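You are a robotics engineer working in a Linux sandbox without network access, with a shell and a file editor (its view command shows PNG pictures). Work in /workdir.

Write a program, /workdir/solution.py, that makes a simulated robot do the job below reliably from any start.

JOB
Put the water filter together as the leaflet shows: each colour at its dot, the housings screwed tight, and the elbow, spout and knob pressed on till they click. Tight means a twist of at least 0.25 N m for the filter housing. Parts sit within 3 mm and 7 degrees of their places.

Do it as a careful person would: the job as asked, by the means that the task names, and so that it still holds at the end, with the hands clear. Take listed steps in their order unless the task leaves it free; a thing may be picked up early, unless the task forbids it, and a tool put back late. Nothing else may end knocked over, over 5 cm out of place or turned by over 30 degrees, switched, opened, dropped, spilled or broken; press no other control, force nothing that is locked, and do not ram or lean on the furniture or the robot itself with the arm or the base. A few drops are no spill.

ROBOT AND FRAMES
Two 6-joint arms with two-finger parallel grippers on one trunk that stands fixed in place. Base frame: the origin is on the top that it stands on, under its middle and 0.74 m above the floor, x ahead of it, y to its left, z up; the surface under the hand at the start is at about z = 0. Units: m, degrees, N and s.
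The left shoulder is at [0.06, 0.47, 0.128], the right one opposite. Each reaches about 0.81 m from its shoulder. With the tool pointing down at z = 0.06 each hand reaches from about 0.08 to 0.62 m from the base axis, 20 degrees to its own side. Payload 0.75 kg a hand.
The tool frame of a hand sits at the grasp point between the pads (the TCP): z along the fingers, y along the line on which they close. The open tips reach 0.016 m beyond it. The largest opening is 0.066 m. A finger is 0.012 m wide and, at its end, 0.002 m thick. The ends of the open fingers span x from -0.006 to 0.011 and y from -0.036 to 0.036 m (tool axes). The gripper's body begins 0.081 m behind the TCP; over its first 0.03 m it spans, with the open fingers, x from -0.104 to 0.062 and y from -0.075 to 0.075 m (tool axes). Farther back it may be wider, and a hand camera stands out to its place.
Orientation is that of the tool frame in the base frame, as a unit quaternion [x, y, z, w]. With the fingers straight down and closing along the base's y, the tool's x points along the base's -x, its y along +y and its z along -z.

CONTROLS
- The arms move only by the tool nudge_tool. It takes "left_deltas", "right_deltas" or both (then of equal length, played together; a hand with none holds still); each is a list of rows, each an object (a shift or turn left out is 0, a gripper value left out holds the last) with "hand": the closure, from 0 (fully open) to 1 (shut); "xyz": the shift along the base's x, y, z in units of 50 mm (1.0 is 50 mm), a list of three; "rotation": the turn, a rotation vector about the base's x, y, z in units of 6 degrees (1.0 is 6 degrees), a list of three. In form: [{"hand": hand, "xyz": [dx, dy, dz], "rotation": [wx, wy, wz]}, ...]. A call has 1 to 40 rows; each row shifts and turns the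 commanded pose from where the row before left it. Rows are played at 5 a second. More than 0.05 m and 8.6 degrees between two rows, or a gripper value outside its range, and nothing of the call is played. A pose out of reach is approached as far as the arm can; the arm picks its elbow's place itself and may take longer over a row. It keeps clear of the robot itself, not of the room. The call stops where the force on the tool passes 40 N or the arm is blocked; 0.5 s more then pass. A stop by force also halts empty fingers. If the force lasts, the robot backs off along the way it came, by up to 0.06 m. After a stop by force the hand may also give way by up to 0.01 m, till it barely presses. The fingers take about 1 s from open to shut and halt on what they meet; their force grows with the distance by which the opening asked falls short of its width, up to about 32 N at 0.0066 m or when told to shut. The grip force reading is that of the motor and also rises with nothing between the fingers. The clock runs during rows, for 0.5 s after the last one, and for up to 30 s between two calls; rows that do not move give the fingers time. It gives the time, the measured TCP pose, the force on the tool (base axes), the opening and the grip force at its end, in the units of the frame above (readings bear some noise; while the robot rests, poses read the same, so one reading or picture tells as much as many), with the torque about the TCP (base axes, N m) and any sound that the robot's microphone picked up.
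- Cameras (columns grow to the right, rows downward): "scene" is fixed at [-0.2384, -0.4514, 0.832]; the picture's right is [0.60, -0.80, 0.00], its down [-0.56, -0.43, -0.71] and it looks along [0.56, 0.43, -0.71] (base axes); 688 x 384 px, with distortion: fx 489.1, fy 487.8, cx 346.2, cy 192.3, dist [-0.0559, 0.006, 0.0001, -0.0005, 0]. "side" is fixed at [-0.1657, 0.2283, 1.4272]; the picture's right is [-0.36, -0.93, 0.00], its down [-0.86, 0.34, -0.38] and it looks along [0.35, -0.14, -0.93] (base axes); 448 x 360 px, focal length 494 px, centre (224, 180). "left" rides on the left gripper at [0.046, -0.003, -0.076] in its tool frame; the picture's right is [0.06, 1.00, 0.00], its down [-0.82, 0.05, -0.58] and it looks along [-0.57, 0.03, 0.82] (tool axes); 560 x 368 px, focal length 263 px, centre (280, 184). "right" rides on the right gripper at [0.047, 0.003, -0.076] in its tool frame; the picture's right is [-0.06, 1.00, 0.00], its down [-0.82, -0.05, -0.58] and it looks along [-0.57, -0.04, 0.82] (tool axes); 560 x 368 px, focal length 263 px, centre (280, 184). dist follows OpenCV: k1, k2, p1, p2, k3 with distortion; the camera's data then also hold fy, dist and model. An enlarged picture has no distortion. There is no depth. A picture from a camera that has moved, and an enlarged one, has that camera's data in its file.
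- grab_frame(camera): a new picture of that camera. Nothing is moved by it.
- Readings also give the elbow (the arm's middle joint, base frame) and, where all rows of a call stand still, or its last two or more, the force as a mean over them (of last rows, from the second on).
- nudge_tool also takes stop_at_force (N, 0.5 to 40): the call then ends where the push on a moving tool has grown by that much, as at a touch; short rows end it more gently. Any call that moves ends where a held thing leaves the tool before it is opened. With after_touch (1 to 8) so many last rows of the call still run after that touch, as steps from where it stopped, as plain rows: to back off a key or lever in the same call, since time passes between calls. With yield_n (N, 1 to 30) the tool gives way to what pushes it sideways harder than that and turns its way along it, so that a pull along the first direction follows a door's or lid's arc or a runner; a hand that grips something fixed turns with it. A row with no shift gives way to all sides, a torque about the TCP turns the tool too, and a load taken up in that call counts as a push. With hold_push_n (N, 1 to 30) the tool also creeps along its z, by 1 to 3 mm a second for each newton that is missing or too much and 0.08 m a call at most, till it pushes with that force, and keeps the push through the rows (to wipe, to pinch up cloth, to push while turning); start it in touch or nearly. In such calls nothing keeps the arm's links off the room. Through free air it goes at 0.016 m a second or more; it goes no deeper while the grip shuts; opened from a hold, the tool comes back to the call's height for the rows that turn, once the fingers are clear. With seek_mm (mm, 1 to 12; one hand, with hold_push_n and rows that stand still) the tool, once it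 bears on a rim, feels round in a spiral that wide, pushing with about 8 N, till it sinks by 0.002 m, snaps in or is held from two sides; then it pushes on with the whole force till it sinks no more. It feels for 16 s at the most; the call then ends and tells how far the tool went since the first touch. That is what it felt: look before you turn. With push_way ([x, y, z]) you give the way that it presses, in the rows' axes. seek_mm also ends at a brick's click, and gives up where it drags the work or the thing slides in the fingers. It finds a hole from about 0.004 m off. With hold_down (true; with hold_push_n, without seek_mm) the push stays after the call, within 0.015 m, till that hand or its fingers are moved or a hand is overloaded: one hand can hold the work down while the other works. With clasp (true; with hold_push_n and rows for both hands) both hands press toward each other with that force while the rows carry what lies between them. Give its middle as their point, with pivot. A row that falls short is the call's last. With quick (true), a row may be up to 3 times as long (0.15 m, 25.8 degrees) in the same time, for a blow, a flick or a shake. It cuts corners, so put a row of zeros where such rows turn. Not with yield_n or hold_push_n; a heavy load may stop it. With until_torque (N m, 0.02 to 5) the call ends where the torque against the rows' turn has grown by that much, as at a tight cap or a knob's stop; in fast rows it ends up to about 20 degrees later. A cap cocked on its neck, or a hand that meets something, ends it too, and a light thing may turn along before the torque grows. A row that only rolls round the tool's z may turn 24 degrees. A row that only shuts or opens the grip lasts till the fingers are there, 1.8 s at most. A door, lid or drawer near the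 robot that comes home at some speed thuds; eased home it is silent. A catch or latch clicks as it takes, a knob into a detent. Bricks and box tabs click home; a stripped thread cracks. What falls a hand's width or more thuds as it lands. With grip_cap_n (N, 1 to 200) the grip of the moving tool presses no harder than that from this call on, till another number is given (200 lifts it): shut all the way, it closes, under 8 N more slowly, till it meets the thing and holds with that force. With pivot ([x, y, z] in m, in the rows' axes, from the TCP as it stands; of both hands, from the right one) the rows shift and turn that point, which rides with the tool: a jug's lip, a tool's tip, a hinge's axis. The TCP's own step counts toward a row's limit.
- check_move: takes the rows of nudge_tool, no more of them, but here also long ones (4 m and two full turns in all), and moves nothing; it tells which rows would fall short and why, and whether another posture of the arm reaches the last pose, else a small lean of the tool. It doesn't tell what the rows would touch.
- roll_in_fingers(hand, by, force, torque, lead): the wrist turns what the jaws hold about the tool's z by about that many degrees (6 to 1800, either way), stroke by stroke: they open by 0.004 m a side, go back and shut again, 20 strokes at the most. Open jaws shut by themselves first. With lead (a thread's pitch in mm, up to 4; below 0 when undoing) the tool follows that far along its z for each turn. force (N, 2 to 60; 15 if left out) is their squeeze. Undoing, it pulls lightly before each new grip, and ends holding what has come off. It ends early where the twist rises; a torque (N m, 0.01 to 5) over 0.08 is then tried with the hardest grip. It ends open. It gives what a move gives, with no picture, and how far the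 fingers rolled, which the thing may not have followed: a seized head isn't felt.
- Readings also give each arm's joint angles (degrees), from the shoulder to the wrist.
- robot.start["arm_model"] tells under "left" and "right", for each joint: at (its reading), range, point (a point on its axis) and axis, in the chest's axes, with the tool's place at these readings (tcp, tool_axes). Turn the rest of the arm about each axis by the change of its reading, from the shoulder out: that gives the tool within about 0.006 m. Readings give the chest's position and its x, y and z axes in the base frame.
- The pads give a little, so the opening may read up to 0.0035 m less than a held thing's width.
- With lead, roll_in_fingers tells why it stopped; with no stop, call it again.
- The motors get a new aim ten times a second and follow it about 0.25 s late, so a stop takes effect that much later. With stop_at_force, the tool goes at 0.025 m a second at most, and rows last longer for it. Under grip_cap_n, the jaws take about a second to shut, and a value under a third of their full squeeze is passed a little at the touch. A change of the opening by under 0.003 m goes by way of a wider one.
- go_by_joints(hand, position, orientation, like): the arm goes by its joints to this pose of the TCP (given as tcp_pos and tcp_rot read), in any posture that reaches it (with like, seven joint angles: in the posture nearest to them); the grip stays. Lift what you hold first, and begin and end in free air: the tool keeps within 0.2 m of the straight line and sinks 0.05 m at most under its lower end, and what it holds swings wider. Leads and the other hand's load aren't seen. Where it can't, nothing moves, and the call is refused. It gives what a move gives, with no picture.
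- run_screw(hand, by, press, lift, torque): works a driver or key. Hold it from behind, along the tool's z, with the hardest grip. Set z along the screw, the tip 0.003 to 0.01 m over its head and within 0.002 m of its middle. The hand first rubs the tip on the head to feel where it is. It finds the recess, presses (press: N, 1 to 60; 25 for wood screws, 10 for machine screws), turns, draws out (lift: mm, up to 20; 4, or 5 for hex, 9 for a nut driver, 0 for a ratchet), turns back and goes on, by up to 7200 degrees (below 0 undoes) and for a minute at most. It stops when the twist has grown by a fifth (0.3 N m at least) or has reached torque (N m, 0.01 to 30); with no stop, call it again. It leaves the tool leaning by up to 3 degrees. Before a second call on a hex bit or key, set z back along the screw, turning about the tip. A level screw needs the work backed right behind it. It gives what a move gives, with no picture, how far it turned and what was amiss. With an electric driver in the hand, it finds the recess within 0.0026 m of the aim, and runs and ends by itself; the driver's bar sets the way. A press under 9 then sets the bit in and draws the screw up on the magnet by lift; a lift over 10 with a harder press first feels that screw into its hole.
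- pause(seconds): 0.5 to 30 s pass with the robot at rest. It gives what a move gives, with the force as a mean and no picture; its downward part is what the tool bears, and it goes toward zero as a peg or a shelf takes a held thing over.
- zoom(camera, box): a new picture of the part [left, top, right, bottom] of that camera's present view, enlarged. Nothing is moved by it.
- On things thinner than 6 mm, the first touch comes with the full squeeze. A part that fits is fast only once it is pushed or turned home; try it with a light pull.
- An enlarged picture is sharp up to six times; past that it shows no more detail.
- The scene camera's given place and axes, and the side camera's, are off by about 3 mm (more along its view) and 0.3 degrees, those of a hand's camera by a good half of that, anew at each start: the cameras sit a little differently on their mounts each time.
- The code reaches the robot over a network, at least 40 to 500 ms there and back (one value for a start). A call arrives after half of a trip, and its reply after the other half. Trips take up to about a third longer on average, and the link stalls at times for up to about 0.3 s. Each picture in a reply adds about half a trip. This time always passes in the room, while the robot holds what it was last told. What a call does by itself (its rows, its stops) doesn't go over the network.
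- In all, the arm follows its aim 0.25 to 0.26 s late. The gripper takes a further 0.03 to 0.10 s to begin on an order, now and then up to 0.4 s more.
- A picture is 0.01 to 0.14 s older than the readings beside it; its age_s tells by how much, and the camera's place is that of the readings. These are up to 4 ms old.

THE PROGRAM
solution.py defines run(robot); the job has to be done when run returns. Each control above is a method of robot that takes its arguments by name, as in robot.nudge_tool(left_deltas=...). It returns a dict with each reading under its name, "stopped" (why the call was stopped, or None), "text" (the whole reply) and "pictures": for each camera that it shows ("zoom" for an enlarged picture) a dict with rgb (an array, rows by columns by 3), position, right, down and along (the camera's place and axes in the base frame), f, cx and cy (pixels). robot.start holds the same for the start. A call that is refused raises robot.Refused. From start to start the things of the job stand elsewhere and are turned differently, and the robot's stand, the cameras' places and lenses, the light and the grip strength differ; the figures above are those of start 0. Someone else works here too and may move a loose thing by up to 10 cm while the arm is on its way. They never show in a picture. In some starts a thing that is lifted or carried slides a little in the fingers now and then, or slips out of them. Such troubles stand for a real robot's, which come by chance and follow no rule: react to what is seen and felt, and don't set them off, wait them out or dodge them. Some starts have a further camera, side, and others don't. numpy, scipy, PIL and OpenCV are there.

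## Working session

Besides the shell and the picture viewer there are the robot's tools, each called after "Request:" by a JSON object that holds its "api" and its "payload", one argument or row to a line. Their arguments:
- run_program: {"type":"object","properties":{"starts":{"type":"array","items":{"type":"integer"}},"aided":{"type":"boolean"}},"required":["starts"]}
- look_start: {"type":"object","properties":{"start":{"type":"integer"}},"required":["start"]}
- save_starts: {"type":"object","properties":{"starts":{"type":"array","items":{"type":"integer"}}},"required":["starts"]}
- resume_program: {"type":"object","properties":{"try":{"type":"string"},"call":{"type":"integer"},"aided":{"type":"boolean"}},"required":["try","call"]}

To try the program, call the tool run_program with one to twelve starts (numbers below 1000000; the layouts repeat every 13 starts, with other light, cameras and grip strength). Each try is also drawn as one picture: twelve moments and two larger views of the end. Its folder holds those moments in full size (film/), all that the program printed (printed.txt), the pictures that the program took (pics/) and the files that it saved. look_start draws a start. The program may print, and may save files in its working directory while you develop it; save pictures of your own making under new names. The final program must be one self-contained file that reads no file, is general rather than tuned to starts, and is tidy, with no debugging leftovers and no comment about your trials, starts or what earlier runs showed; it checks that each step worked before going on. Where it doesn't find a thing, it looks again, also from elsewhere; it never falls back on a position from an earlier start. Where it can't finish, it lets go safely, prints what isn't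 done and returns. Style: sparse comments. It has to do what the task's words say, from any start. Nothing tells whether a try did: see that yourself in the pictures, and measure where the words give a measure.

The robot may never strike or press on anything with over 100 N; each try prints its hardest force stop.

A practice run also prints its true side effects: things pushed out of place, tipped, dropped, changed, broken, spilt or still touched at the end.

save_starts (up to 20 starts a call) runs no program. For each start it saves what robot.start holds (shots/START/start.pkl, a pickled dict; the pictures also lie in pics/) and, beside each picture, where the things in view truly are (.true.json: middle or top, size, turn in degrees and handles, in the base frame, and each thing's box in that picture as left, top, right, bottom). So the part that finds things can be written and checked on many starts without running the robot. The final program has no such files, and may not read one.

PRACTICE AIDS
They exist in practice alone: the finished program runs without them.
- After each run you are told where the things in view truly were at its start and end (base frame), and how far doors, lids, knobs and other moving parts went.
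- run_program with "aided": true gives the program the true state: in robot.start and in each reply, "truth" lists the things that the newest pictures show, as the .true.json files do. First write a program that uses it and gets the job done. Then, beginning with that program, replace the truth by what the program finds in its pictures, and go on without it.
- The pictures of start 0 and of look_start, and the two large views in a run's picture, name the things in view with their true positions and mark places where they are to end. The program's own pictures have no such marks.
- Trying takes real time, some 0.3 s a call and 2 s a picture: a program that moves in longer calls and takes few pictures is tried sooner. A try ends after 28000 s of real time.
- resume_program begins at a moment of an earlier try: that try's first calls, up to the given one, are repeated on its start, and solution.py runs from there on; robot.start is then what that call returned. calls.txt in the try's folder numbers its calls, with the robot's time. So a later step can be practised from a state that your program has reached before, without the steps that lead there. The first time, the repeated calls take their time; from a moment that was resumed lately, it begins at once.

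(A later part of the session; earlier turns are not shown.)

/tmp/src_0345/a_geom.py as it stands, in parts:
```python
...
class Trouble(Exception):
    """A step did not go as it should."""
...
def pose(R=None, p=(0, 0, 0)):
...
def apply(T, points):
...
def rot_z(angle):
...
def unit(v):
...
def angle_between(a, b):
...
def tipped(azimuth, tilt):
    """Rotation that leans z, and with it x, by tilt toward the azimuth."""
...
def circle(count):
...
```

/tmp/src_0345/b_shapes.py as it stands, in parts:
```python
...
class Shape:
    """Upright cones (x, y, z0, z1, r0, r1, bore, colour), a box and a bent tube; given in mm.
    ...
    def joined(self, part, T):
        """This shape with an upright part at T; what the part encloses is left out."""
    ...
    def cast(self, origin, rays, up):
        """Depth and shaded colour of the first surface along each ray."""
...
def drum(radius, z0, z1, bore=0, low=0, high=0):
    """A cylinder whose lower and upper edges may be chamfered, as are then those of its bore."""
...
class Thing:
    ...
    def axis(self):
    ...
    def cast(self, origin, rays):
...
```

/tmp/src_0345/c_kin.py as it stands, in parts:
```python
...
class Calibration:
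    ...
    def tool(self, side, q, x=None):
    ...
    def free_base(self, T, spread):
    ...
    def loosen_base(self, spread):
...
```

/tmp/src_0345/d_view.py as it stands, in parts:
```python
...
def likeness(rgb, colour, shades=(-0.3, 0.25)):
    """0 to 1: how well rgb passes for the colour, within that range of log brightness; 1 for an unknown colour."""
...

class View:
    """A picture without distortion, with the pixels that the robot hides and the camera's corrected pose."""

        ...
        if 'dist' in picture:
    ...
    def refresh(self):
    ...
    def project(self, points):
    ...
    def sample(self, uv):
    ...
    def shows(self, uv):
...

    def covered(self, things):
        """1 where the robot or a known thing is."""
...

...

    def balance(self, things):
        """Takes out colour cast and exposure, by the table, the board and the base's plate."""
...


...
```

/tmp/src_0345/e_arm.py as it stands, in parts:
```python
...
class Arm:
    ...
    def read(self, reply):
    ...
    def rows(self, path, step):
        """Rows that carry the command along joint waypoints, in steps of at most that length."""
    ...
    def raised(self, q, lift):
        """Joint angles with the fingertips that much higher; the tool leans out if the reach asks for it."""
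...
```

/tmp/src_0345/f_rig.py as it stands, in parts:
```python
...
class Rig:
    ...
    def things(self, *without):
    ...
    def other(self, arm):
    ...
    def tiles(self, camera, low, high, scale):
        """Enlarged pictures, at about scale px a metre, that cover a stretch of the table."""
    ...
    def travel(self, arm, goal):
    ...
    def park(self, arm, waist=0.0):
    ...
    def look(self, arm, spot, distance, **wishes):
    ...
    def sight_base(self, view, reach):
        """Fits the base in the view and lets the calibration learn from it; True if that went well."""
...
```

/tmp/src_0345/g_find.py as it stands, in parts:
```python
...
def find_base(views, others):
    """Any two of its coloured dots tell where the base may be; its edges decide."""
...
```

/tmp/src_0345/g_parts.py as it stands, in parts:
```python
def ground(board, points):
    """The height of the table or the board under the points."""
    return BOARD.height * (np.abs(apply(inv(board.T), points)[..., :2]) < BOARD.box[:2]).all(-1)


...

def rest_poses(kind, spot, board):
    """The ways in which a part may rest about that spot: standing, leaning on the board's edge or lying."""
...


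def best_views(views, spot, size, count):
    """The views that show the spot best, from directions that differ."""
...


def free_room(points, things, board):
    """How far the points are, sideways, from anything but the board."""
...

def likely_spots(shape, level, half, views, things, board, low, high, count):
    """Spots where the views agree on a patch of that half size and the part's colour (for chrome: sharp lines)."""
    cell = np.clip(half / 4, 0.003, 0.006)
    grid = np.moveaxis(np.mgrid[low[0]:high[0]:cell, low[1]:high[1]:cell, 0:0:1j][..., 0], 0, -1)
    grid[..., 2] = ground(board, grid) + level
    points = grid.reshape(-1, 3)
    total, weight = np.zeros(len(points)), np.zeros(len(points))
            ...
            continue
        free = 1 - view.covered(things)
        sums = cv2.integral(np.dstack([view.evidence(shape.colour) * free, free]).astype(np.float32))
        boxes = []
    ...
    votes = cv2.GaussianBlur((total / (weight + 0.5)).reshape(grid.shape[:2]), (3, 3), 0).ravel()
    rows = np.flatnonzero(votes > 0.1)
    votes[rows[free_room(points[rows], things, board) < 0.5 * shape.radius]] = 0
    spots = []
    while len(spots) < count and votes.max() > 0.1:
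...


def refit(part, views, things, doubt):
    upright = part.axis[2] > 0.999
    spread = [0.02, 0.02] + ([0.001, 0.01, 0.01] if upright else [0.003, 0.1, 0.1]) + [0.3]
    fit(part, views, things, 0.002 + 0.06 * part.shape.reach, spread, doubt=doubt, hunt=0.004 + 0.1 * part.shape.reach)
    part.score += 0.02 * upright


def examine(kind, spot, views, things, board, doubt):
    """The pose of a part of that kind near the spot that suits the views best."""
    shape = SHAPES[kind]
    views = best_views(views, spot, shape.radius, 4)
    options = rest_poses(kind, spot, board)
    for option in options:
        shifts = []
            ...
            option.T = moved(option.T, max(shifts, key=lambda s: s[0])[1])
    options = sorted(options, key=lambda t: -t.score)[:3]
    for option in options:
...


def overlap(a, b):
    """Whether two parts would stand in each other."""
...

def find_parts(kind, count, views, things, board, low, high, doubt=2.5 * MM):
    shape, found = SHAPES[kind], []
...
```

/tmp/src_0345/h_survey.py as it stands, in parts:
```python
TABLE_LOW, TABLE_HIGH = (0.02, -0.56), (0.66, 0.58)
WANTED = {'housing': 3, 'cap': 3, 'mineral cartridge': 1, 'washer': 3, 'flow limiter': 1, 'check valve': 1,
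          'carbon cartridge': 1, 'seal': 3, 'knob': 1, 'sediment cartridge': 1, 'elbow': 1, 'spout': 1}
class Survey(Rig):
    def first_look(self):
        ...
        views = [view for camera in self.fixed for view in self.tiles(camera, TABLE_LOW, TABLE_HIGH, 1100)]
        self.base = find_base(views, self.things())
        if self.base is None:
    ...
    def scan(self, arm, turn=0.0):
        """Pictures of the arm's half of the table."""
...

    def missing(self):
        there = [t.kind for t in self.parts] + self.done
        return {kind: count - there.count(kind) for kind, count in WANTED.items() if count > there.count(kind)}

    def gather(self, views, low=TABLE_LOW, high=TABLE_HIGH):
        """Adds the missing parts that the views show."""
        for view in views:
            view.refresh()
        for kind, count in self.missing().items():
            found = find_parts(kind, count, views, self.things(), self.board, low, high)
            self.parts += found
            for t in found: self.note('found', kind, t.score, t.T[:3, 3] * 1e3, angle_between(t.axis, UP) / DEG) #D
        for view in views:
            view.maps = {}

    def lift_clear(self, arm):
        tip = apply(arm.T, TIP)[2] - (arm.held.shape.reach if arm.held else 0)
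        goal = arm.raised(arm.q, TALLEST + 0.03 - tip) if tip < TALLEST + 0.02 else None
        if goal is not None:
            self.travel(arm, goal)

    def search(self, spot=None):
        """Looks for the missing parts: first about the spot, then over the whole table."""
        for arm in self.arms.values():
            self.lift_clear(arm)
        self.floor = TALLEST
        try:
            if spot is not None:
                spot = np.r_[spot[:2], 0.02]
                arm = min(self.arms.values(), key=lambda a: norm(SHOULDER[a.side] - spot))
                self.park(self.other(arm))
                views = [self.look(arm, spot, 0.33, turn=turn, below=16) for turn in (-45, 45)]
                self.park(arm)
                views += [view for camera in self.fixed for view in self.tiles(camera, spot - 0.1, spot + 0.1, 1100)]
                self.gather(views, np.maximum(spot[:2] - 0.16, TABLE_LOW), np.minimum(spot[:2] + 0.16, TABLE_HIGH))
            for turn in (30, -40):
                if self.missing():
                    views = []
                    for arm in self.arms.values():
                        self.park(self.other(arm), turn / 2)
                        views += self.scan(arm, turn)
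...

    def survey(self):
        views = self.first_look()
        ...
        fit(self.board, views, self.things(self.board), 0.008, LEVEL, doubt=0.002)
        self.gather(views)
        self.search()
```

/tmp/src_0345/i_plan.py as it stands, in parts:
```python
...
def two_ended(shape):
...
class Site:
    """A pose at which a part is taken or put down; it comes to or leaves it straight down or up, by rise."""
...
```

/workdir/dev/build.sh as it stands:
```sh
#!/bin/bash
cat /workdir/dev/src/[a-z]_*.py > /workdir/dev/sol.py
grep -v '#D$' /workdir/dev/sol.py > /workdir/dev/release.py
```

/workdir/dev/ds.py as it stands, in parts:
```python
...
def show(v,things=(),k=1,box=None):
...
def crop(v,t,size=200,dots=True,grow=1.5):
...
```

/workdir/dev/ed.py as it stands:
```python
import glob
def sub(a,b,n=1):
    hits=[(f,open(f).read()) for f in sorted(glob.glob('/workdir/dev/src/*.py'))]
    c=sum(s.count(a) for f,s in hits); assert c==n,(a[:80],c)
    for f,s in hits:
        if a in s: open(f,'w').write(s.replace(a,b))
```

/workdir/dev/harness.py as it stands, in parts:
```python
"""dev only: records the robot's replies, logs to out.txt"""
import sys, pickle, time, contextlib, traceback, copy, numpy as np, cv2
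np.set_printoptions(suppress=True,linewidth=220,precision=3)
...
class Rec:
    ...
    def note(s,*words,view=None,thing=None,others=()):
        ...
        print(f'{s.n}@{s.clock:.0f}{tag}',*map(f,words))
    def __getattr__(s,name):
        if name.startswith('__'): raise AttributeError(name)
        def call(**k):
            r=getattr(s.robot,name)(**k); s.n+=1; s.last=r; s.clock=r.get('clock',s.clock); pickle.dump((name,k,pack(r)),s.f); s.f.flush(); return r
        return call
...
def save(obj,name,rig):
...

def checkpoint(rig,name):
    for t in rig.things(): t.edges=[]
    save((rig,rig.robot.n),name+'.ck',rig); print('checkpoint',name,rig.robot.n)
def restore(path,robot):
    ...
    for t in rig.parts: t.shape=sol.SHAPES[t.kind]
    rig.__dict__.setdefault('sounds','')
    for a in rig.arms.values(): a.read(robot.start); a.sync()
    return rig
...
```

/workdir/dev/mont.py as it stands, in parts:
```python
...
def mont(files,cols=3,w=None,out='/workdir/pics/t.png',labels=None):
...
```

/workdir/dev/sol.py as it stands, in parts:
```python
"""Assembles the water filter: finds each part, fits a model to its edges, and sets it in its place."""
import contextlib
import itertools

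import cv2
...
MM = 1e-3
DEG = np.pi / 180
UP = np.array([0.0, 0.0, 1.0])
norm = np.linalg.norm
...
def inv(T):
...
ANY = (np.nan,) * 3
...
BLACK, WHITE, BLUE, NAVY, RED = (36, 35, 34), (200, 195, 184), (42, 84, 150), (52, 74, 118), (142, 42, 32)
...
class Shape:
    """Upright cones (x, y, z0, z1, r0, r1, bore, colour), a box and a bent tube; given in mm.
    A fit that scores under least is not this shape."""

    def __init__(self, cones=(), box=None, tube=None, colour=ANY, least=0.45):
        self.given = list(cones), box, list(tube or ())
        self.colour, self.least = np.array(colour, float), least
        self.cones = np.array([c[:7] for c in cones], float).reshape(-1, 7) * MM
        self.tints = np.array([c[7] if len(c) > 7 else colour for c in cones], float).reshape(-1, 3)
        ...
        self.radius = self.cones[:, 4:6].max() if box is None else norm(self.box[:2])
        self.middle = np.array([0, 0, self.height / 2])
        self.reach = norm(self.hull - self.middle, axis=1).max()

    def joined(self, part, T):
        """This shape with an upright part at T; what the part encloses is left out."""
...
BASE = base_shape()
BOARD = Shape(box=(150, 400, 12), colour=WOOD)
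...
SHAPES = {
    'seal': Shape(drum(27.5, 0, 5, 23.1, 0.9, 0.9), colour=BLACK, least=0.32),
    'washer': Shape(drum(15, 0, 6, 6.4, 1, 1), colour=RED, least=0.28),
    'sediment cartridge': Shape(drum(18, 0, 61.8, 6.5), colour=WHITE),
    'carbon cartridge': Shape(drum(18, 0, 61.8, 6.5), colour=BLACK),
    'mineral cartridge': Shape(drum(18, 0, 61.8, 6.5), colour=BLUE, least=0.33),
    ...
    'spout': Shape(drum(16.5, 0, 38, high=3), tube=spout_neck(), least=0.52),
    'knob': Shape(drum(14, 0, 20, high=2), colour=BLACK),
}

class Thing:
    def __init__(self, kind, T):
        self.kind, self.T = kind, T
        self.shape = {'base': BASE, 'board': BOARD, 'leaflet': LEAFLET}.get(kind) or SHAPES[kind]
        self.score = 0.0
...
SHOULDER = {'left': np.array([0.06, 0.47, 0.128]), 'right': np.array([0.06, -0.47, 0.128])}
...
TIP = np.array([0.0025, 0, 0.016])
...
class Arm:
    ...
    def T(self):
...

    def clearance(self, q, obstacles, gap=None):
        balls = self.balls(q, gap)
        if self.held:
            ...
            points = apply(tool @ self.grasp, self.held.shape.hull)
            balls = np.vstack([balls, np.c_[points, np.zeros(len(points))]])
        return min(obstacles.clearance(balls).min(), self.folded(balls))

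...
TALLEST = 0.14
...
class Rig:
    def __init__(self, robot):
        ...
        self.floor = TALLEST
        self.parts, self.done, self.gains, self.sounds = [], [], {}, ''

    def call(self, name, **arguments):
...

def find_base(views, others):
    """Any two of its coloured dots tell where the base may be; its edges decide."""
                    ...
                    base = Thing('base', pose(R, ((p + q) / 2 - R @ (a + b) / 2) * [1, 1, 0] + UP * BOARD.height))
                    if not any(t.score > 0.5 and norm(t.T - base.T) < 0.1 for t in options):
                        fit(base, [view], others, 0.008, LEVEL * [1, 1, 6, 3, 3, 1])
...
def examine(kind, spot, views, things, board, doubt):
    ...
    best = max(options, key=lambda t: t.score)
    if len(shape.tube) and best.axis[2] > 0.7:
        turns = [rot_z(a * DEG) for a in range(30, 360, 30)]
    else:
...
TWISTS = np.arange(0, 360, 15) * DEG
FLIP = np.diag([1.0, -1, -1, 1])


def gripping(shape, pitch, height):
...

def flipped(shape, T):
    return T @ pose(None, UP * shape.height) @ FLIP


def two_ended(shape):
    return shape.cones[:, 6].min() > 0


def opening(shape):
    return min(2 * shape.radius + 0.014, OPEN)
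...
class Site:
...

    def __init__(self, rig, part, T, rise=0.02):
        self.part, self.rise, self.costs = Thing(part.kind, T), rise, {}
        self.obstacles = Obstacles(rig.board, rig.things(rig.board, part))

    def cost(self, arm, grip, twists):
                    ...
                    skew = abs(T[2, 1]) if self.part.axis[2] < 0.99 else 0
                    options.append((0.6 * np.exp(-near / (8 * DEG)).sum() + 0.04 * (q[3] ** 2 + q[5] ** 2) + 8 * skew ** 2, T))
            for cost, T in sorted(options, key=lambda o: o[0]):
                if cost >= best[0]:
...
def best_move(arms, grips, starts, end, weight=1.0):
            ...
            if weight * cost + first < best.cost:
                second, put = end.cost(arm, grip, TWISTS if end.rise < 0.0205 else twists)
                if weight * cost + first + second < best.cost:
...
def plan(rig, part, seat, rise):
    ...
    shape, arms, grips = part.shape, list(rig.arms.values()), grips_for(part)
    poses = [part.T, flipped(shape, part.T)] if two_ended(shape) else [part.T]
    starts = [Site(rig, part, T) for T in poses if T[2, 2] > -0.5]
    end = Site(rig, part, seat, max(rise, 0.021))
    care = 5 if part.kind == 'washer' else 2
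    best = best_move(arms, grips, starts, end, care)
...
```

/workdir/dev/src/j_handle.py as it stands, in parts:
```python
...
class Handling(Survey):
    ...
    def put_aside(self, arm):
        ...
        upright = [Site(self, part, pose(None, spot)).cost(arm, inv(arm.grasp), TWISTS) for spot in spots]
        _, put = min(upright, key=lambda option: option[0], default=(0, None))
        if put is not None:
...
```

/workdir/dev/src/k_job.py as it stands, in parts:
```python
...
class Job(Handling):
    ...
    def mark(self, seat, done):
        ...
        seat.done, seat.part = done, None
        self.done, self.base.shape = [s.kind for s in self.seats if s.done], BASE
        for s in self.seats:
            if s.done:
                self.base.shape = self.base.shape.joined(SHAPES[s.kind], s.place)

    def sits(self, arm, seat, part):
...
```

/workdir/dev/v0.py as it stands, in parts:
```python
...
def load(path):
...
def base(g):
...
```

```bash
cd /workdir/dev; cat t4.py; cat > e.py <<'EOF'
from ed import sub
import re
sub("import contextlib\n","import contextlib\nimport functools\n")
sub('''    A fit that scores under least is not this shape."""

    def __init__(self, cones=(), box=None, tube=None, colour=ANY, least=0.45):
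''','''    A fit that scores under least, or from close by under close, is not this shape."""

    def __init__(self, cones=(), box=None, tube=None, colour=ANY, least=0.45, close=0.38):
''')
sub("        self.colour, self.least = np.array(colour, float), least\n","        self.colour, self.least, self.close = np.array(colour, float), least, close\n")
sub('''        self.reach = norm(self.hull - self.middle, axis=1).max()
''','''        self.reach = norm(self.hull - self.middle, axis=1).max()
        self.slide = min(0.3 * self.height, 0.015)  # how far it may slide down in the fingers
''')
sub("colour=BLACK, least=0.32)","colour=BLACK, least=0.32, close=0.25)")
sub("'carbon cartridge': Shape(drum(18, 0, 61.8, 6.5), colour=BLACK)","'carbon cartridge': Shape(drum(18, 0, 61.8, 6.5), colour=BLACK, close=0.25)")
sub("'knob': Shape(drum(14, 0, 20, high=2), colour=BLACK)","'knob': Shape(drum(14, 0, 20, high=2), colour=BLACK, close=0.22)")
sub('''            balls = np.vstack([balls, np.c_[points, np.zeros(len(points))]])
''','''            points = np.vstack([points, points - UP * self.held.shape.slide])
            balls = np.vstack([balls, np.c_[points, np.zeros(len(points))]])
''')
sub('''    def clearance(self, q, obstacles, gap=None):
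''','''    def holds(self):
        return self.held is not None and self.gap > 2 * self.held.shape.radius - 0.005

    def clearance(self, q, obstacles, gap=None):
''')
sub('''        self.parts, self.done, self.gains, self.sounds = [], [], {}, ''
''','''        self.parts, self.placed, self.gains, self.sounds = [], [], {}, ''
        self.lost, self.tried = [], []  # parts that were not where they seemed; tool poses that did not work
''')
sub('''        self.done, self.base.shape = [s.kind for s in self.seats if s.done], BASE
        for s in self.seats:
            if s.done:
                self.base.shape = self.base.shape.joined(SHAPES[s.kind], s.place)
''','''        self.placed, self.base.shape = [Thing(s.kind, s.place) for s in self.seats if s.done], BASE
        for part in self.placed:
            self.base.shape = self.base.shape.joined(part.shape, part.T)
''')
# planner
sub('''    def __init__(self, rig, part, T, rise=0.02):
        self.part, self.rise, self.costs = Thing(part.kind, T), rise, {}
''','''    def __init__(self, rig, part, T, rise=LIFT, turnable=True):
        self.part, self.rise, self.turnable, self.costs = Thing(part.kind, T), rise + part.shape.slide, turnable, {}
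        self.tried = [tool for tool in rig.tried if norm(tool[:3, 3] - self.part.centre) < 0.06]
''')
sub('''                    options.append((0.6 * np.exp(-near / (8 * DEG)).sum() + 0.04 * (q[3] ** 2 + q[5] ** 2) + 8 * skew ** 2, T))
''','''                    failed = sum(norm(T[:3, :3] - tool[:3, :3]) < 0.5 for tool in self.tried)
                    options.append((0.6 * np.exp(-near / (8 * DEG)).sum() + 0.04 * (q[3] ** 2 + q[5] ** 2) + 8 * skew ** 2 + failed, T))
''')
sub("TWISTS if end.rise < 0.0205 else twists","TWISTS if end.turnable else twists")
sub("    end = Site(rig, part, seat, max(rise, 0.021))\n","    end = Site(rig, part, seat, rise, turnable=False)\n")
sub("FLIP = np.diag([1.0, -1, -1, 1])\n","FLIP = np.diag([1.0, -1, -1, 1])\nLIFT = 0.02\n")
sub('''def two_ended(shape):
    return shape.cones[:, 6].min() > 0


''','')
sub("two_ended(shape) else [part.T]","shape.two_ended else [part.T]")
sub('''        self.middle = np.array([0, 0, self.height / 2])
''','''        self.middle, self.two_ended = np.array([0, 0, self.height / 2]), (self.cones[:, 6] > 0).all()
''')
sub("_, put = min(upright","_, put = min(upright")

# views
s=open('src/d_view.py').read()
a=s.index('    def covered(self'); b=s.index('    def balance(self')
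s=s[:a]+'''    def covered(self, things, colour=None):
        """1 where the robot or a known thing is; given a colour, the base counts only where it might pass for that."""
        mask = self.hidden.copy()
        for thing in things:
            uv, depth = self.project(apply(thing.T, thing.shape.hull))
            if thing.kind == 'board' or depth.max() < 0.03 or (depth.min() < 0.01 and thing.kind != 'leaflet'):
                continue
            margin = int(min(0.006 * self.f / depth.max(), 12)) + 2
            if thing.kind == 'base' and colour is not None:
                uv = np.mgrid[1:self.size[1]:3, 1:self.size[0]:3][::-1].transpose(1, 2, 0).astype(float)
                _, rgb, which = cast([thing], self.origin, self.rays(uv).reshape(-1, 3))
                rgb = np.nan_to_num(rgb).reshape(*uv.shape[:2], 3).astype(np.float32)
                alike = ((evidence(rgb, colour) > 0.2) | (rgb.max(2) == 0)) & (which.reshape(uv.shape[:2]) == 0)
                mask |= cv2.dilate(cv2.resize(alike.astype(np.uint8), tuple(self.size.tolist())), np.ones((margin, margin), np.uint8))
            else:
                hull = cv2.convexHull(np.clip(uv, -2e4, 2e4).astype(np.int32))
                cv2.fillConvexPoly(mask, hull, 1)
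                cv2.polylines(mask, [hull], True, 1, margin)
        return mask

    def evidence(self, colour):
        key = str(colour)
        if key not in self.maps:
            step = 2 if colour.max() > 50 else 1
            small = cv2.resize(self.rgb, None, fx=1 / step, fy=1 / step, interpolation=cv2.INTER_AREA) * self.gain
            self.maps[key] = cv2.resize((255 * evidence(small, colour)).astype(np.uint8), tuple(self.size.tolist()))
        return self.maps[key] / np.float32(255)

'''+s[b:]
s=s.replace('''class View:
''','''def evidence(rgb, colour):
    """0 to 1 for each pixel: its likeness to the colour, or without one, how sharp a line it lies on."""
    if colour.max() < 50:
        return np.clip((78 - rgb.max(2)) / 30, 0, 1)
    if np.isnan(colour[0]):
        light = np.log(cv2.GaussianBlur(rgb.max(2), (0, 0), 0.8) + 10)
        return np.clip(np.abs(light - cv2.GaussianBlur(light, (0, 0), 2)) / 0.06 - 0.3, 0, 1)
    return likeness(rgb, colour, (-0.1, 0.5) if colour.min() > 150 else (-0.6, 0.2))


class View:
''')
open('src/d_view.py','w').write(s)

s=open('src/g_parts.py').read()
a=s.index('def rest_poses('); b=s.index('def best_views(')
s=s[:a]+'''@functools.cache
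def attitudes(kind):
    """Rotations that sample the ways a part may be turned; which of them are neighbours; and its skin in each."""
    shape = SHAPES[kind]
    turns = np.array([tipped(azimuth, tilt) @ rot_z(twist - azimuth)
                      for tilt in np.arange(0, 91 if shape.two_ended else 181, 15) * DEG
                      for azimuth in np.linspace(0, 360, int(17.5 * np.sin(tilt)) + 1, endpoint=False) * DEG
                      for twist in np.arange(0, 360, 24 if len(shape.tube) else 360) * DEG])
    alike = turns[:, :, 2] @ turns[:, :, 2].T
    near = (np.abs(alike) if shape.two_ended else alike) > np.cos(22 * DEG)
    if len(shape.tube):
        near &= turns[:, :, 0] @ turns[:, :, 0].T > np.cos(30 * DEG)
    waist = [shape.radius * circle(16) + UP * z for z in np.arange(0.015, shape.height - 0.01, 0.015)]
    skin = np.vstack([shape.hull] + waist)[::1 + 2 * (len(shape.tube) > 0)]
    return turns, near, ((skin - shape.middle) @ turns.transpose(0, 2, 1)).astype(np.float32)


def rest_poses(kind, spot, things):
    """The poses in which a part could come to rest about that spot, on whatever is there."""
    turns, near, skins = attitudes(kind)
    cell, half = 0.002, SHAPES[kind].reach + 0.015
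    grid = np.moveaxis(np.mgrid[-half:half:cell, -half:half:cell], 0, -1)
    rays = np.c_[grid.reshape(-1, 2), np.full(grid.size // 2, -20)]
    relief = 20 * (1 - cast(things, np.r_[spot[:2], 20], rays)[0]).reshape(grid.shape[:2])
    options = {}
    for shift in np.r_[[[0, 0]], 0.008 * circle(4)[:, :2]]:
        at = np.rint((skins[..., :2] + shift + half) / cell).astype(int)
        rest = (relief[at[..., 0], at[..., 1]] - skins[..., 2]).max(1)
        weight = rest + skins[..., 2].mean(1)
        for i in np.flatnonzero(weight < np.where(near, weight, np.inf).min(1) + 0.3 * MM):
            centre = np.r_[spot[:2] + shift, rest[i]]
            if not (SHAPES[kind].two_ended and abs(turns[i, 2, 2]) < 0.01 and turns[i, 1, 2] < -0.01):
                options.setdefault((i, round(rest[i] / 0.008)), Thing(kind, pose(turns[i], centre - turns[i] @ SHAPES[kind].middle)))
    return list(options.values())


'''+s[b:]
s=s.replace('''def likely_spots(shape, level, half, views, things, board, low, high, count):
    """Spots where the views agree on a patch of that half size and the part's colour (for chrome: sharp lines)."""
''','''def likely_spots(colour, level, half, views, things, area, count, astray):
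    """Spots where the views agree on a patch of that colour and half size; what has gone astray may be on the base too."""
    (low, high), board, base = area, things[0], next(t for t in things if t.kind == 'base')
''')
s=s.replace('''    grid[..., 2] = ground(board, grid) + level
''','''    grid[..., 2] = ground(board, grid) + level + astray * (ground(base, grid) * 1.2)
''')
s=s.replace("free = 1 - view.covered(things)","free = 1 - view.covered(things, colour if astray else None)")
s=s.replace("view.evidence(shape.colour) * free","view.evidence(colour) * free")
s=s.replace('''    rows = np.flatnonzero(votes > 0.1)
    votes[rows[free_room(points[rows], things, board) < 0.5 * shape.radius]] = 0
''','''    rows = np.flatnonzero(votes > 0.1)
    votes[rows[free_room(points[rows], [t for t in things if not (astray and t is base)], board) < 0.004]] = 0
''')
s=s.replace('''def ground(board, points):
    """The height of the table or the board under the points."""
    return BOARD.height * (np.abs(apply(inv(board.T), points)[..., :2]) < BOARD.box[:2]).all(-1)
''','''def ground(slab, points):
    """The slab's thickness where it is under the points."""
    return slab.shape.height * (np.abs(apply(inv(slab.T), points)[..., :2]) < slab.shape.box[:2]).all(-1)
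''')
s=s.replace("    upright = part.axis[2] > 0.999\n","    upright = abs(part.axis[2]) > 0.999\n").replace("[0.003, 0.1, 0.1]","[0.004, 0.12, 0.12]")
s=s.replace("part.score += 0.02 * upright","part.score += 0.03 * (part.axis[2] > 0.998)")
s=s.replace('''def examine(kind, spot, views, things, board, doubt):
    """The pose of a part of that kind near the spot that suits the views best."""
    shape = SHAPES[kind]
    views = best_views(views, spot, shape.radius, 4)
    options = rest_poses(kind, spot, board)
''','''def examine(options, views, things, doubt):
    """The pose near one of the options that suits the views best."""
    kind, shape = options[0].kind, options[0].shape
    views = best_views(views, np.mean([t.centre for t in options], 0), shape.radius, 4)
''')
s=s.replace("options = sorted(options, key=lambda t: -t.score)[:3]","options = sorted(options, key=lambda t: -t.score)[:3 + len(options) // 25]")
a=s.index('def find_parts(')
s=s[:a]+'''def find_parts(kind, count, views, things, placed, area, astray, doubt=2.5 * MM):
    shape, board, found = SHAPES[kind], things[0], []
    level = (shape.height + min(shape.height, 2 * shape.radius)) / 4
    half = max(0.85 * np.hypot(shape.radius, shape.height / 3), 1.2 * shape.cones[0, 6])
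    spots = likely_spots(shape.colour, level, half, views, things, area, count + (9 if kind == 'spout' else 4), astray)
    if kind == 'spout':
        spots = likely_spots(shape.colour, 0.055, 0.012, views, things, area, 5, astray) + spots
    elif astray and shape.colour.min() > 150:
        spots += likely_spots(np.array(ANY), level, half, views, things, area, 8, astray)
    rivals = [t for t in things if t.kind in SHAPES] + [t for t in placed if t.kind == kind]
    solid = [t for t in things if t.kind not in SHAPES and not (astray and t.kind == 'base')]
    for spot in spots:
        if sum(t.score > 1.25 * shape.least for t in found) >= count:
            break
        part = examine(rest_poses(kind, spot, things), views, things + found, doubt)
        if part.score > shape.least and not any(overlap(part, t) for t in rivals + [t for t in found if t.score > part.score]):
            if free_room(part.centre[None], solid, board) > (0 if astray else 0.4 * shape.radius):
                found = [t for t in found if not overlap(part, t)] + [part]
    return sorted(found, key=lambda t: -t.score)[:count]


'''
open('src/g_parts.py','w').write(s)

s=open('src/h_survey.py').read()
a=s.index('    def missing(self'); b=s.index('    def survey(self')
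s=s[:a]+'''    def missing(self):
        there = [t.kind for t in self.parts + self.placed]
        return {kind: count - there.count(kind) for kind, count in WANTED.items() if count > there.count(kind)}

    def doubts(self, part):
        """How often a part at this very place has not borne a closer look."""
        return sum(t.kind == part.kind and norm(t.centre - part.centre) < 0.008 for t in self.lost)

    def gather(self, views, area=(TABLE_LOW, TABLE_HIGH), doubts=1):
        """Adds the missing parts that the views show."""
        for view in views:
            view.refresh()
        placed = [t.at(self.base.T @ t.T) for t in self.placed]
        for kind, count in self.missing().items():
            lost = [t for t in self.lost if t.kind == kind]
            spare = any(self.doubts(t) > 1 for t in lost)
            found = find_parts(kind, count + spare, views, self.things(), placed, area, astray=bool(lost))
            found = sorted((t for t in found if self.doubts(t) <= doubts), key=lambda t: 0.15 * self.doubts(t) - t.score)[:count]
            self.parts += found
            for t in found: self.note('found', kind, t.score, t.centre * 1e3, angle_between(t.axis, UP) / DEG) #D
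        for view in views:
            view.maps = {}

    def lift_clear(self, arm):
        tip = apply(arm.T, TIP)[2] - (arm.held.shape.reach if arm.held else 0)
        goal = arm.raised(arm.q, TALLEST + 0.03 - tip) if tip < TALLEST + 0.02 else None
        if goal is not None:
            self.travel(arm, goal)

    @contextlib.contextmanager
    def warily(self):
        """While parts are astray, the hands keep above the tallest."""
        for arm in self.arms.values():
            self.lift_clear(arm)
        self.floor = TALLEST
        try:
            yield
        finally:
            self.floor = 0

    def nearest(self, spot):
        """The arm that is nearer to the spot; the other one makes way."""
        arm = min(self.arms.values(), key=lambda a: norm(SHOULDER[a.side] - spot))
        self.park(self.other(arm))
        return arm

    def locate_base(self):
        arm = self.nearest(self.base.centre)
        view = self.look(arm, self.base.centre, 0.34, below=17)
        self.calibration.loosen_base(0.01)
        if not self.sight_base(view, 0.02):
            self.park(arm)
            views = [view] + [view for camera in self.fixed for view in self.tiles(camera, TABLE_LOW, TABLE_HIGH, 1100)]
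            found = find_base(views, self.things(self.base), self.base.shape)
            if found is None:
                raise Trouble('the base is not to be seen')
            self.calibration.free_base(found.T, 0.01)
            self.base.T = found.T

    def search(self, spot=None):
        """Looks for the missing parts: first about the spot, then over the whole table."""
        if spot is not None and self.missing():
            spot, views = np.r_[spot[:2], 0.03], []
            with self.warily():
                arm = self.nearest(spot)
                for turn, pitch in ((-60, 0), (60, 0), (0, 20)):
                    with contextlib.suppress(Trouble):
                        views.append(self.look(arm, spot, 0.3, turn=turn, pitch=pitch, below=16))
                self.park(arm)
            views += [view for camera in self.fixed for view in self.tiles(camera, spot - 0.1, spot + 0.1, 1100)]
            self.gather(views, (np.maximum(spot[:2] - 0.16, TABLE_LOW), np.minimum(spot[:2] + 0.16, TABLE_HIGH)))
        for turn in (30, -40):
            if self.missing():
                views = []
                with self.warily():
                    for arm in self.arms.values():
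                        self.park(self.other(arm), turn / 2)
                        views += self.scan(arm, turn)
                    self.park(arm, turn / 2)
                self.gather(views + [view for camera in self.fixed for view in self.tiles(camera, TABLE_LOW, TABLE_HIGH, 1100)], doubts=9)

'''+s[b:]
s=s.replace('''        self.gather(views)
        self.search()
''','''        self.gather(views)
        self.floor = 0
        self.search()
''').replace("self.base = find_base(views, self.things())","self.base = find_base(views, self.things(), BASE)")
open('src/h_survey.py','w').write(s)
sub("def find_base(views, others):","def find_base(views, others, shape):")
sub('''                    if not any(t.score > 0.5 and norm(t.T''','''                    base.shape = shape
                    if not any(t.score > 0.5 and norm(t.T''')
s=open('harness.py').read()
s=s.replace('''    def __getattr__(s,name):
        if name.startswith('__'): raise AttributeError(name)
        def call(**k):
            r=getattr''','''    def progress(s,job):
        checkpoint(job,f'c{s.n}',True)
    def __getattr__(s,name):
        if name.startswith('__'): raise AttributeError(name)
        def call(**k):
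            r=getattr''')
s=s.replace('''def checkpoint(rig,name):
    for t in rig.things(): t.edges=[]
    save((rig,rig.robot.n),name+'.ck',rig); print('checkpoint',name,rig.robot.n)''','''def checkpoint(rig,name,quiet=False):
    for t in rig.things()+rig.lost+[rig.busy]:
        if t: t.edges=[]
    fixed=rig.fixed; rig.fixed={k:copy.copy(v) for k,v in fixed.items()}
    for v in rig.fixed.values(): v.rgb=v.hidden=None
    os.makedirs('ck',exist_ok=True); save((rig,rig.robot.n),'ck/'+name+'.ck',rig); rig.fixed=fixed; print('ck',name)''')
s=s.replace("import sys, pickle","import os, sys, pickle")
s=s.replace("    rig.__dict__.setdefault('sounds','')\n","    for t in rig.lost: t.shape=sol.SHAPES[t.kind]\n    rig.mark(rig.seats[0],rig.seats[0].done)\n")
open('harness.py','w').write(s)
EOF
python e.py && ./build.sh && python -c "import sol"
```

```text
from ds import *
import sys
WANT={'housing':3,'cap':3,'mineral cartridge':1,'washer':3,'flow limiter':1,'check valve':1,'carbon cartridge':1,'seal':3,'knob':1,'sediment cartridge':1,'elbow':1,'spout':1}
only=sys.argv[2].split(',') if len(sys.argv)>2 else None
for s in eval(sys.argv[1]):
    rig,views=dataset(s); t0=time.time(); tr=truth(s)
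    if only: views=[v for v in views if v.camera in only]
    for v in views: v.maps={}; v.hide_balls(STAND); v.balance(rig.things())
    fit(rig.board,views,[rig.base,rig.leaflet],0.008,LEVEL,doubt=0.002)
    out=[]
    for k,n in WANT.items():
        f=find_parts(k,n,views,rig.things(),rig.board,TABLE_LOW,TABLE_HIGH); rig.parts+=f
        for t in f:
            c=[x for x in tr if k in x['name'] and norm(np.array(x['centre'])-t.centre)<.03]
            tilt=round(angle_between(t.axis,UP)/DEG)
            if c:
                e=norm(np.array(c[0]['centre'])-t.centre)*1e3; bad=e>8 or abs(min(tilt,180-tilt)-min(c[0]['tilt'],180-c[0]['tilt']))>8 or t.score<.33
                out.append(f"{k[:4]}:{t.score:.2f}"+(f"!e{e:.0f},t{tilt}/{c[0]['tilt']}" if bad else ''))
            else: out.append(f"{k[:4]}:{t.score:.2f}?"+(f't{tilt}' if tilt>2 else ''))
        if len(f)<n: out.append(f'MISSING-{k}')
    print(s,rig.board.T[:2,3],round(time.time()-t0),'s',*out,flush=True)
    for v in views: v.maps={}
    pickle.dump((rig,views),open(f'/tmp/found{s}.pkl','wb'))
```

```bash
cd /workdir/dev; sed -i 's/f=find_parts(k,n,views,rig.things(),rig.board,TABLE_LOW,TABLE_HIGH)/f=find_parts(k,n,views,rig.things(),[],(TABLE_LOW,TABLE_HIGH),bool(int(os.environ.get("ASTRAY",0))))/; s/^import sys/import sys,os/' t4.py; export OMP_NUM_THREADS=1 OPENBLAS_NUM_THREADS=1; (timeout 560 python t4.py "[0,1,2,3,4,5]" > /tmp/a.txt 2>&1 &  timeout 560 python t4.py "[6,7,8,9,10,11,12]" > /tmp/b.txt 2>&1; wait); cat /tmp/a.txt /tmp/b.txt
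```

```text
0 [0.367 0.02 ] 33 s hous:0.73? hous:0.63 hous:0.60? cap:0.62 cap:0.62 cap:0.43 mine:0.56 wash:0.52 wash:0.52 wash:0.34 flow:0.40 chec:0.36 carb:0.82 seal:0.74 seal:0.56 seal:0.54 knob:0.56?t147 sedi:0.78 elbo:0.61?t84 MISSING-spout
1 [0.367 0.018] 30 s hous:0.72? hous:0.64 hous:0.60? cap:0.64 cap:0.63 cap:0.56 mine:0.58 wash:0.50 wash:0.45 wash:0.35 flow:0.43 chec:0.46 carb:0.77 seal:0.83 seal:0.63 seal:0.57 knob:0.56? sedi:0.78 elbo:0.74? MISSING-spout
2 [0.314 0.014] 37 s hous:0.77? hous:0.69 hous:0.65 cap:0.58 cap:0.56 cap:0.49 mine:0.57 wash:0.47 wash:0.39? wash:0.38 flow:0.41 chec:0.47 carb:0.82 seal:0.89 seal:0.56 seal:0.53 knob:0.51? sedi:0.73 elbo:0.71? MISSING-spout
3 [0.364 0.017] 32 s hous:0.73? hous:0.64? hous:0.63 cap:0.51 cap:0.51 cap:0.51 mine:0.56 wash:0.56 wash:0.54 wash:0.46 flow:0.50 chec:0.38 carb:0.82 seal:0.74 seal:0.70 seal:0.66 knob:0.53? sedi:0.74 elbo:0.70? spou:0.67?
4 [0.309 0.015] 28 s hous:0.65 hous:0.63? hous:0.57?t90 cap:0.62 cap:0.45 cap:0.44 mine:0.47!e9,t90/90 wash:0.46 wash:0.30!e6,t0/0 wash:0.30!e6,t27/29 flow:0.36 chec:0.49 carb:0.75 seal:0.65 seal:0.63 seal:0.58 knob:0.76? sedi:0.76 elbo:0.70? MISSING-spout
5 [0.366 0.014] 32 s hous:0.72?t90 hous:0.69 hous:0.67?t90 cap:0.66 cap:0.55 cap:0.55 mine:0.57 wash:0.45 wash:0.39 wash:0.39 flow:0.43 chec:0.38 carb:0.79 seal:0.76 seal:0.72 seal:0.63 knob:0.62? sedi:0.77 elbo:0.80? MISSING-spout
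6 [0.315 0.016] 34 s hous:0.64 hous:0.63?t90 hous:0.62? cap:0.59 cap:0.59 cap:0.53 mine:0.47 wash:0.53 wash:0.49 wash:0.41 flow:0.40 chec:0.36 carb:0.80 seal:0.86 seal:0.77 seal:0.55 knob:0.61? sedi:0.76 elbo:0.80? MISSING-spout
7 [0.365 0.018] 27 s hous:0.68? hous:0.62 hous:0.61? cap:0.61 cap:0.56 cap:0.48 mine:0.57 wash:0.45 wash:0.45 wash:0.35 flow:0.44 chec:0.37 carb:0.85 seal:0.81 seal:0.68 seal:0.56 knob:0.78? sedi:0.71 elbo:0.76? MISSING-spout
8 [0.362 0.017] 29 s hous:0.69? hous:0.65?t89 hous:0.64 cap:0.66 cap:0.63 cap:0.60 mine:0.52 wash:0.51 wash:0.50 wash:0.43 flow:0.37 chec:0.46 carb:0.82 seal:0.61 seal:0.50 seal:0.45 knob:0.59? sedi:0.70 elbo:0.74? MISSING-spout
9 [0.365 0.018] 34 s hous:0.70 hous:0.67?t90 hous:0.65? cap:0.67 cap:0.64 cap:0.59 mine:0.56 wash:0.55 wash:0.55 wash:0.53 flow:0.43 chec:0.42 carb:0.82 seal:0.81 seal:0.64 seal:0.61 knob:0.66?t90 sedi:0.77 elbo:0.76? MISSING-spout
10 [0.365 0.017] 35 s hous:0.74?t90 hous:0.69? hous:0.66 cap:0.66 cap:0.54 cap:0.48 mine:0.50 wash:0.51 wash:0.38 wash:0.36 flow:0.42 chec:0.39 carb:0.82 seal:0.76 seal:0.70 seal:0.56 knob:0.71? sedi:0.79 elbo:0.77? MISSING-spout
11 [0.364 0.015] 36 s hous:0.67 hous:0.65? hous:0.58? cap:0.56 cap:0.50 cap:0.48 mine:0.52 wash:0.49 wash:0.39 wash:0.37 flow:0.43 chec:0.50 carb:0.81 seal:0.77 seal:0.71 seal:0.65 knob:0.54?t180 sedi:0.73 elbo:0.71? MISSING-spout
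12 [0.316 0.014] 36 s hous:0.71? hous:0.68 hous:0.65?t90 cap:0.65 cap:0.56 cap:0.55 mine:0.50 wash:0.49 wash:0.45 wash:0.35 flow:0.44 chec:0.36 carb:0.76 seal:0.75 seal:0.73 seal:0.54 knob:0.53?t38 sedi:0.78 elbo:0.78? MISSING-spout
```

```bash
cd /workdir/dev; cat > t22.py <<'EOF'
from ds import *
import sys
ims=[];lab=[]
for s in eval(sys.argv[1]):
    rig,views=pickle.load(open(f'/tmp/found{s}.pkl','rb'))
    for t in rig.parts:
        if t.kind==sys.argv[2]:
            for v in best_views(views,t.centre,t.shape.radius,6):
                v.gain=v.gain*float(sys.argv[3]); ims.append(crop(v,t,240,dots=False,grow=1.3)); lab.append(f'{s} {v.camera} {v.f/v.project(t.centre)[1]:.0f} a{angle_between(v.origin-t.centre,t.axis)/DEG:.0f}')
mont(ims,6,240,labels=lab)
EOF
python t22.py "[9,0,12]" knob 2.2
```

```text
(no output)
```

View /workdir/pics/t.png

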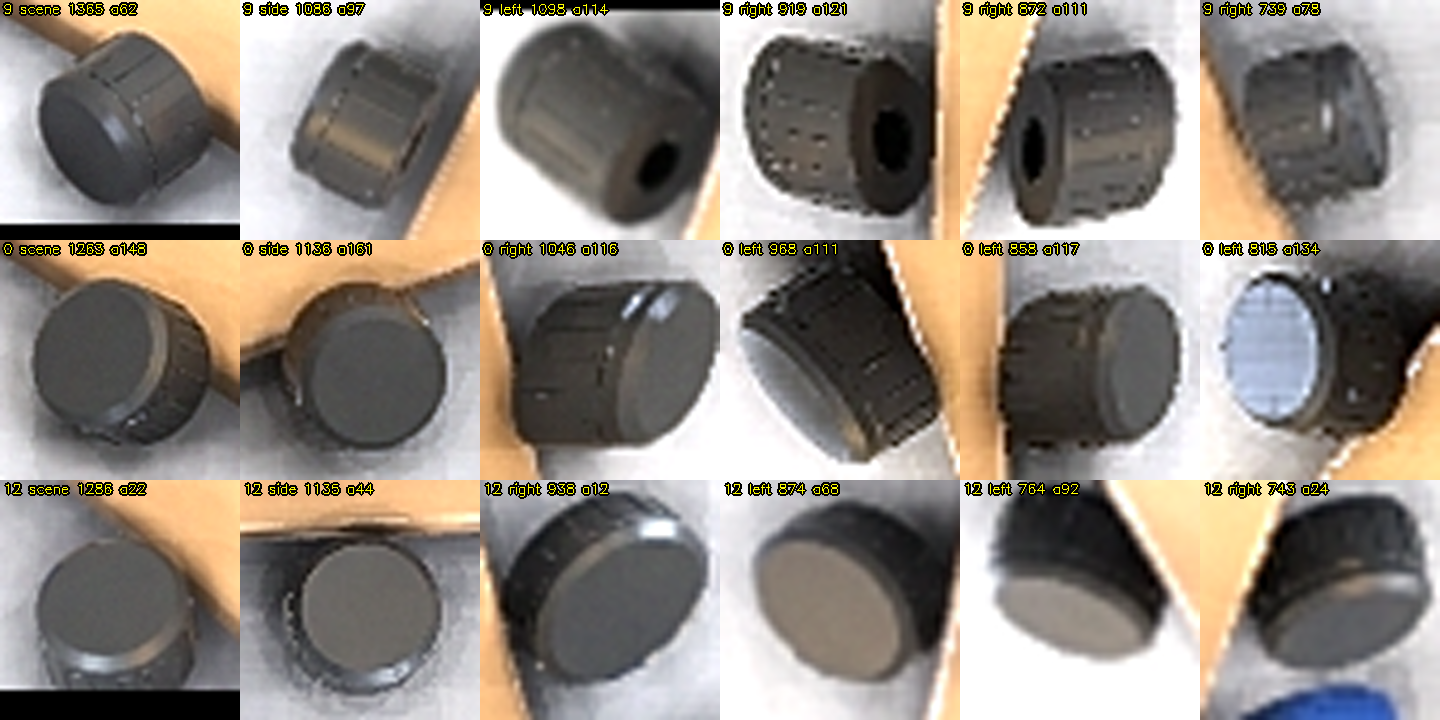

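```bash
cd /workdir/dev; cat > e.py <<'EOF'
from ed import sub
sub("weight = rest + skins[..., 2].mean(1)","weight = rest + 0.25 * skins[..., 2].mean(1)")
sub('''    part.score += 0.03 * (part.axis[2] > 0.998)
''','''    if part.axis[2] > 0.998:
        part.score += 0.03
    elif part.score > part.shape.least:
        rests = rest_poses(part.kind, part.centre, things)
        part.score -= 0.1 * all(abs(t.axis @ part.axis) < np.cos(13 * DEG) or abs(t.centre[2] - part.centre[2]) > 0.007 for t in rests)


def hollow(part, views):
    """Above zero if the views show a mouth in the part's foot, below if they show none; zero if none faces it."""
    signs = []
    for view in views:
        to = apply(inv(part.T), view.origin)
        ring = circle(16)[circle(16) @ unit(to * [1, 1, 0]) < 0.3]
        uv = view.project(apply(part.T, np.array([ring * (MOUTHS[part.kind] + side) * MM for side in (-2, 2)])))[0]
        if unit(to)[2] < -0.3 and view.shows(uv).all():
            inner, outer = np.log(view.sample(uv).mean(-1) + 10)
            signs.append(min(np.median(outer - inner), 0.3) - 0.13)
    return np.mean(signs) if signs else 0.0
''')
sub('''    if len(shape.tube) and best.axis[2] > 0.7:
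''','''    if kind in MOUTHS:
        if hollow(best.at(flipped(shape, best.T)), views) > hollow(best, views):
            best.T = flipped(shape, best.T)
        return best
    if len(shape.tube) and best.axis[2] > 0.7:
''')
sub('''

class Thing:
''','''MOUTHS = {'knob': 5.5, 'cap': 18.5}  # radii (mm) of the hollows by which alone these parts' ends differ


def flipped(shape, T):
    return T @ pose(None, UP * shape.height) @ np.diag([1.0, -1, -1, 1])


class Thing:
''')
sub('''def flipped(shape, T):
    return T @ pose(None, UP * shape.height) @ FLIP


''','')
sub("FLIP = np.diag([1.0, -1, -1, 1])\n","")
sub('''for tilt in np.arange(0, 91 if shape.two_ended else 181, 15) * DEG''','''for tilt in np.arange(0, 91 if either else 181, 15) * DEG''')
sub('''    shape = SHAPES[kind]
    turns = np.array([tipped(''','''    shape = SHAPES[kind]
    either = shape.two_ended or kind in MOUTHS
    turns = np.array([tipped(''')
sub('''                      for twist in np.arange(0, 360, 24 if len(shape.tube) else 360) * DEG])
''','''                      for twist in np.arange(0, 360, 24 if len(shape.tube) else 360) * DEG
                      if not (either and tilt > 89 * DEG and azimuth > 179 * DEG)])
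''')
sub("(np.abs(alike) if shape.two_ended else alike)","(np.abs(alike) if either else alike)")
sub('''            if not (SHAPES[kind].two_ended and abs(turns[i, 2, 2]) < 0.01 and turns[i, 1, 2] < -0.01):
                options.setdefault(''','''            options.setdefault(''')
sub("    upright = abs(part.axis[2]) > 0.999\n","    upright = abs(part.axis[2]) > 0.999\n")
EOF
python e.py && ./build.sh; export OMP_NUM_THREADS=1 OPENBLAS_NUM_THREADS=1; (timeout 560 python t4.py "[0,1,2,3,4,5]" > /tmp/a.txt 2>&1 &  timeout 560 python t4.py "[6,7,8,9,10,11,12]" > /tmp/b.txt 2>&1; wait); cat /tmp/a.txt /tmp/b.txt
```

```text
0 [0.367 0.02 ] 35 s hous:0.73? hous:0.63 hous:0.60? cap:0.62 cap:0.62 cap:0.43 mine:0.56 wash:0.52 wash:0.52 MISSING-washer flow:0.40 chec:0.36 carb:0.82 seal:0.74 seal:0.56 seal:0.54 knob:0.48?t34 sedi:0.78 elbo:0.58?t86 spou:0.75?
1 [0.367 0.018] 20 s hous:0.72? hous:0.64 hous:0.60? cap:0.64 cap:0.63 cap:0.56 mine:0.58 wash:0.50 wash:0.45 wash:0.35 flow:0.43 chec:0.46 carb:0.77 seal:0.83 seal:0.63 seal:0.57 knob:0.56? sedi:0.78 elbo:0.74? spou:0.80?
2 [0.314 0.014] 24 s hous:0.77? hous:0.69 hous:0.65 cap:0.58 cap:0.56 cap:0.49 mine:0.57 wash:0.47 wash:0.39? wash:0.38 flow:0.41 chec:0.46 carb:0.82 seal:0.89 seal:0.56 seal:0.53 knob:0.54? sedi:0.73 elbo:0.71? spou:0.79?
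3 [0.364 0.017] 23 s hous:0.73? hous:0.64? hous:0.63 cap:0.51 cap:0.51 cap:0.51 mine:0.56 wash:0.56 wash:0.54 wash:0.46 flow:0.50 chec:0.38 carb:0.82 seal:0.74 seal:0.70 seal:0.66 knob:0.53? sedi:0.74 elbo:0.70? spou:0.77?
4 [0.309 0.015] 18 s hous:0.65 hous:0.63? hous:0.57?t90 cap:0.63 cap:0.44 MISSING-cap mine:0.47!e9,t90/90 wash:0.46 wash:0.30!e6,t0/0 wash:0.30!e6,t27/29 flow:0.36 chec:0.49 carb:0.75 seal:0.65 seal:0.63 seal:0.58 knob:0.76? sedi:0.76 elbo:0.70? spou:0.77?
5 [0.366 0.014] 23 s hous:0.72?t90 hous:0.68 hous:0.66?t90 cap:0.66 cap:0.55 cap:0.55 mine:0.57 wash:0.45 wash:0.39 wash:0.39 flow:0.42 chec:0.38 carb:0.79 seal:0.76 seal:0.72 seal:0.63 knob:0.62? sedi:0.77 elbo:0.80? spou:0.80?
6 [0.315 0.016] 27 s hous:0.64 hous:0.63?t90 hous:0.62? cap:0.59 cap:0.59 cap:0.53 mine:0.47 wash:0.53 wash:0.49 wash:0.41 flow:0.40 chec:0.36 carb:0.80 seal:0.86 seal:0.77 seal:0.55 knob:0.61? sedi:0.76 elbo:0.80? spou:0.82?
7 [0.365 0.018] 18 s hous:0.68? hous:0.62 hous:0.61? cap:0.61 cap:0.56 cap:0.48 mine:0.57 wash:0.45 wash:0.45 wash:0.35 flow:0.44 chec:0.37 carb:0.85 seal:0.81 seal:0.68 seal:0.56 knob:0.78? sedi:0.71 elbo:0.76? spou:0.79?
8 [0.362 0.017] 19 s hous:0.69? hous:0.65?t89 hous:0.64 cap:0.66 cap:0.60 cap:0.58 mine:0.52 wash:0.51 wash:0.50 wash:0.43 flow:0.37 chec:0.46 carb:0.82 seal:0.61 seal:0.50 seal:0.45 knob:0.59? sedi:0.70 elbo:0.74? spou:0.70?
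9 [0.365 0.018] 19 s hous:0.70 hous:0.65? hous:0.57?t90 cap:0.67 cap:0.64 cap:0.59 mine:0.56 wash:0.55 wash:0.55 wash:0.53 flow:0.43 chec:0.34 carb:0.82 seal:0.81 seal:0.64 seal:0.61 knob:0.60?t90 sedi:0.77 elbo:0.76? spou:0.71?
10 [0.365 0.017] 19 s hous:0.69? hous:0.66 hous:0.64?t90 cap:0.66 cap:0.54 cap:0.48 mine:0.50 wash:0.51 wash:0.38 wash:0.36 flow:0.42 chec:0.39 carb:0.82 seal:0.76 seal:0.70 seal:0.56 knob:0.71? sedi:0.79 elbo:0.77? spou:0.81?
11 [0.364 0.015] 23 s hous:0.67 hous:0.65? hous:0.58? cap:0.56 cap:0.50 cap:0.48 mine:0.54 wash:0.49 wash:0.39 wash:0.37 flow:0.43 chec:0.50 carb:0.81 seal:0.77 seal:0.71 seal:0.65 knob:0.52? sedi:0.73 elbo:0.71? spou:0.76?
12 [0.316 0.014] 24 s hous:0.71? hous:0.70 hous:0.59?t90 cap:0.65 cap:0.56 cap:0.55 mine:0.50 wash:0.49 wash:0.47 wash:0.35 flow:0.44 chec:0.36 carb:0.76 seal:0.75 seal:0.73 seal:0.54 knob:0.57? sedi:0.78 elbo:0.78? spou:0.80?
```

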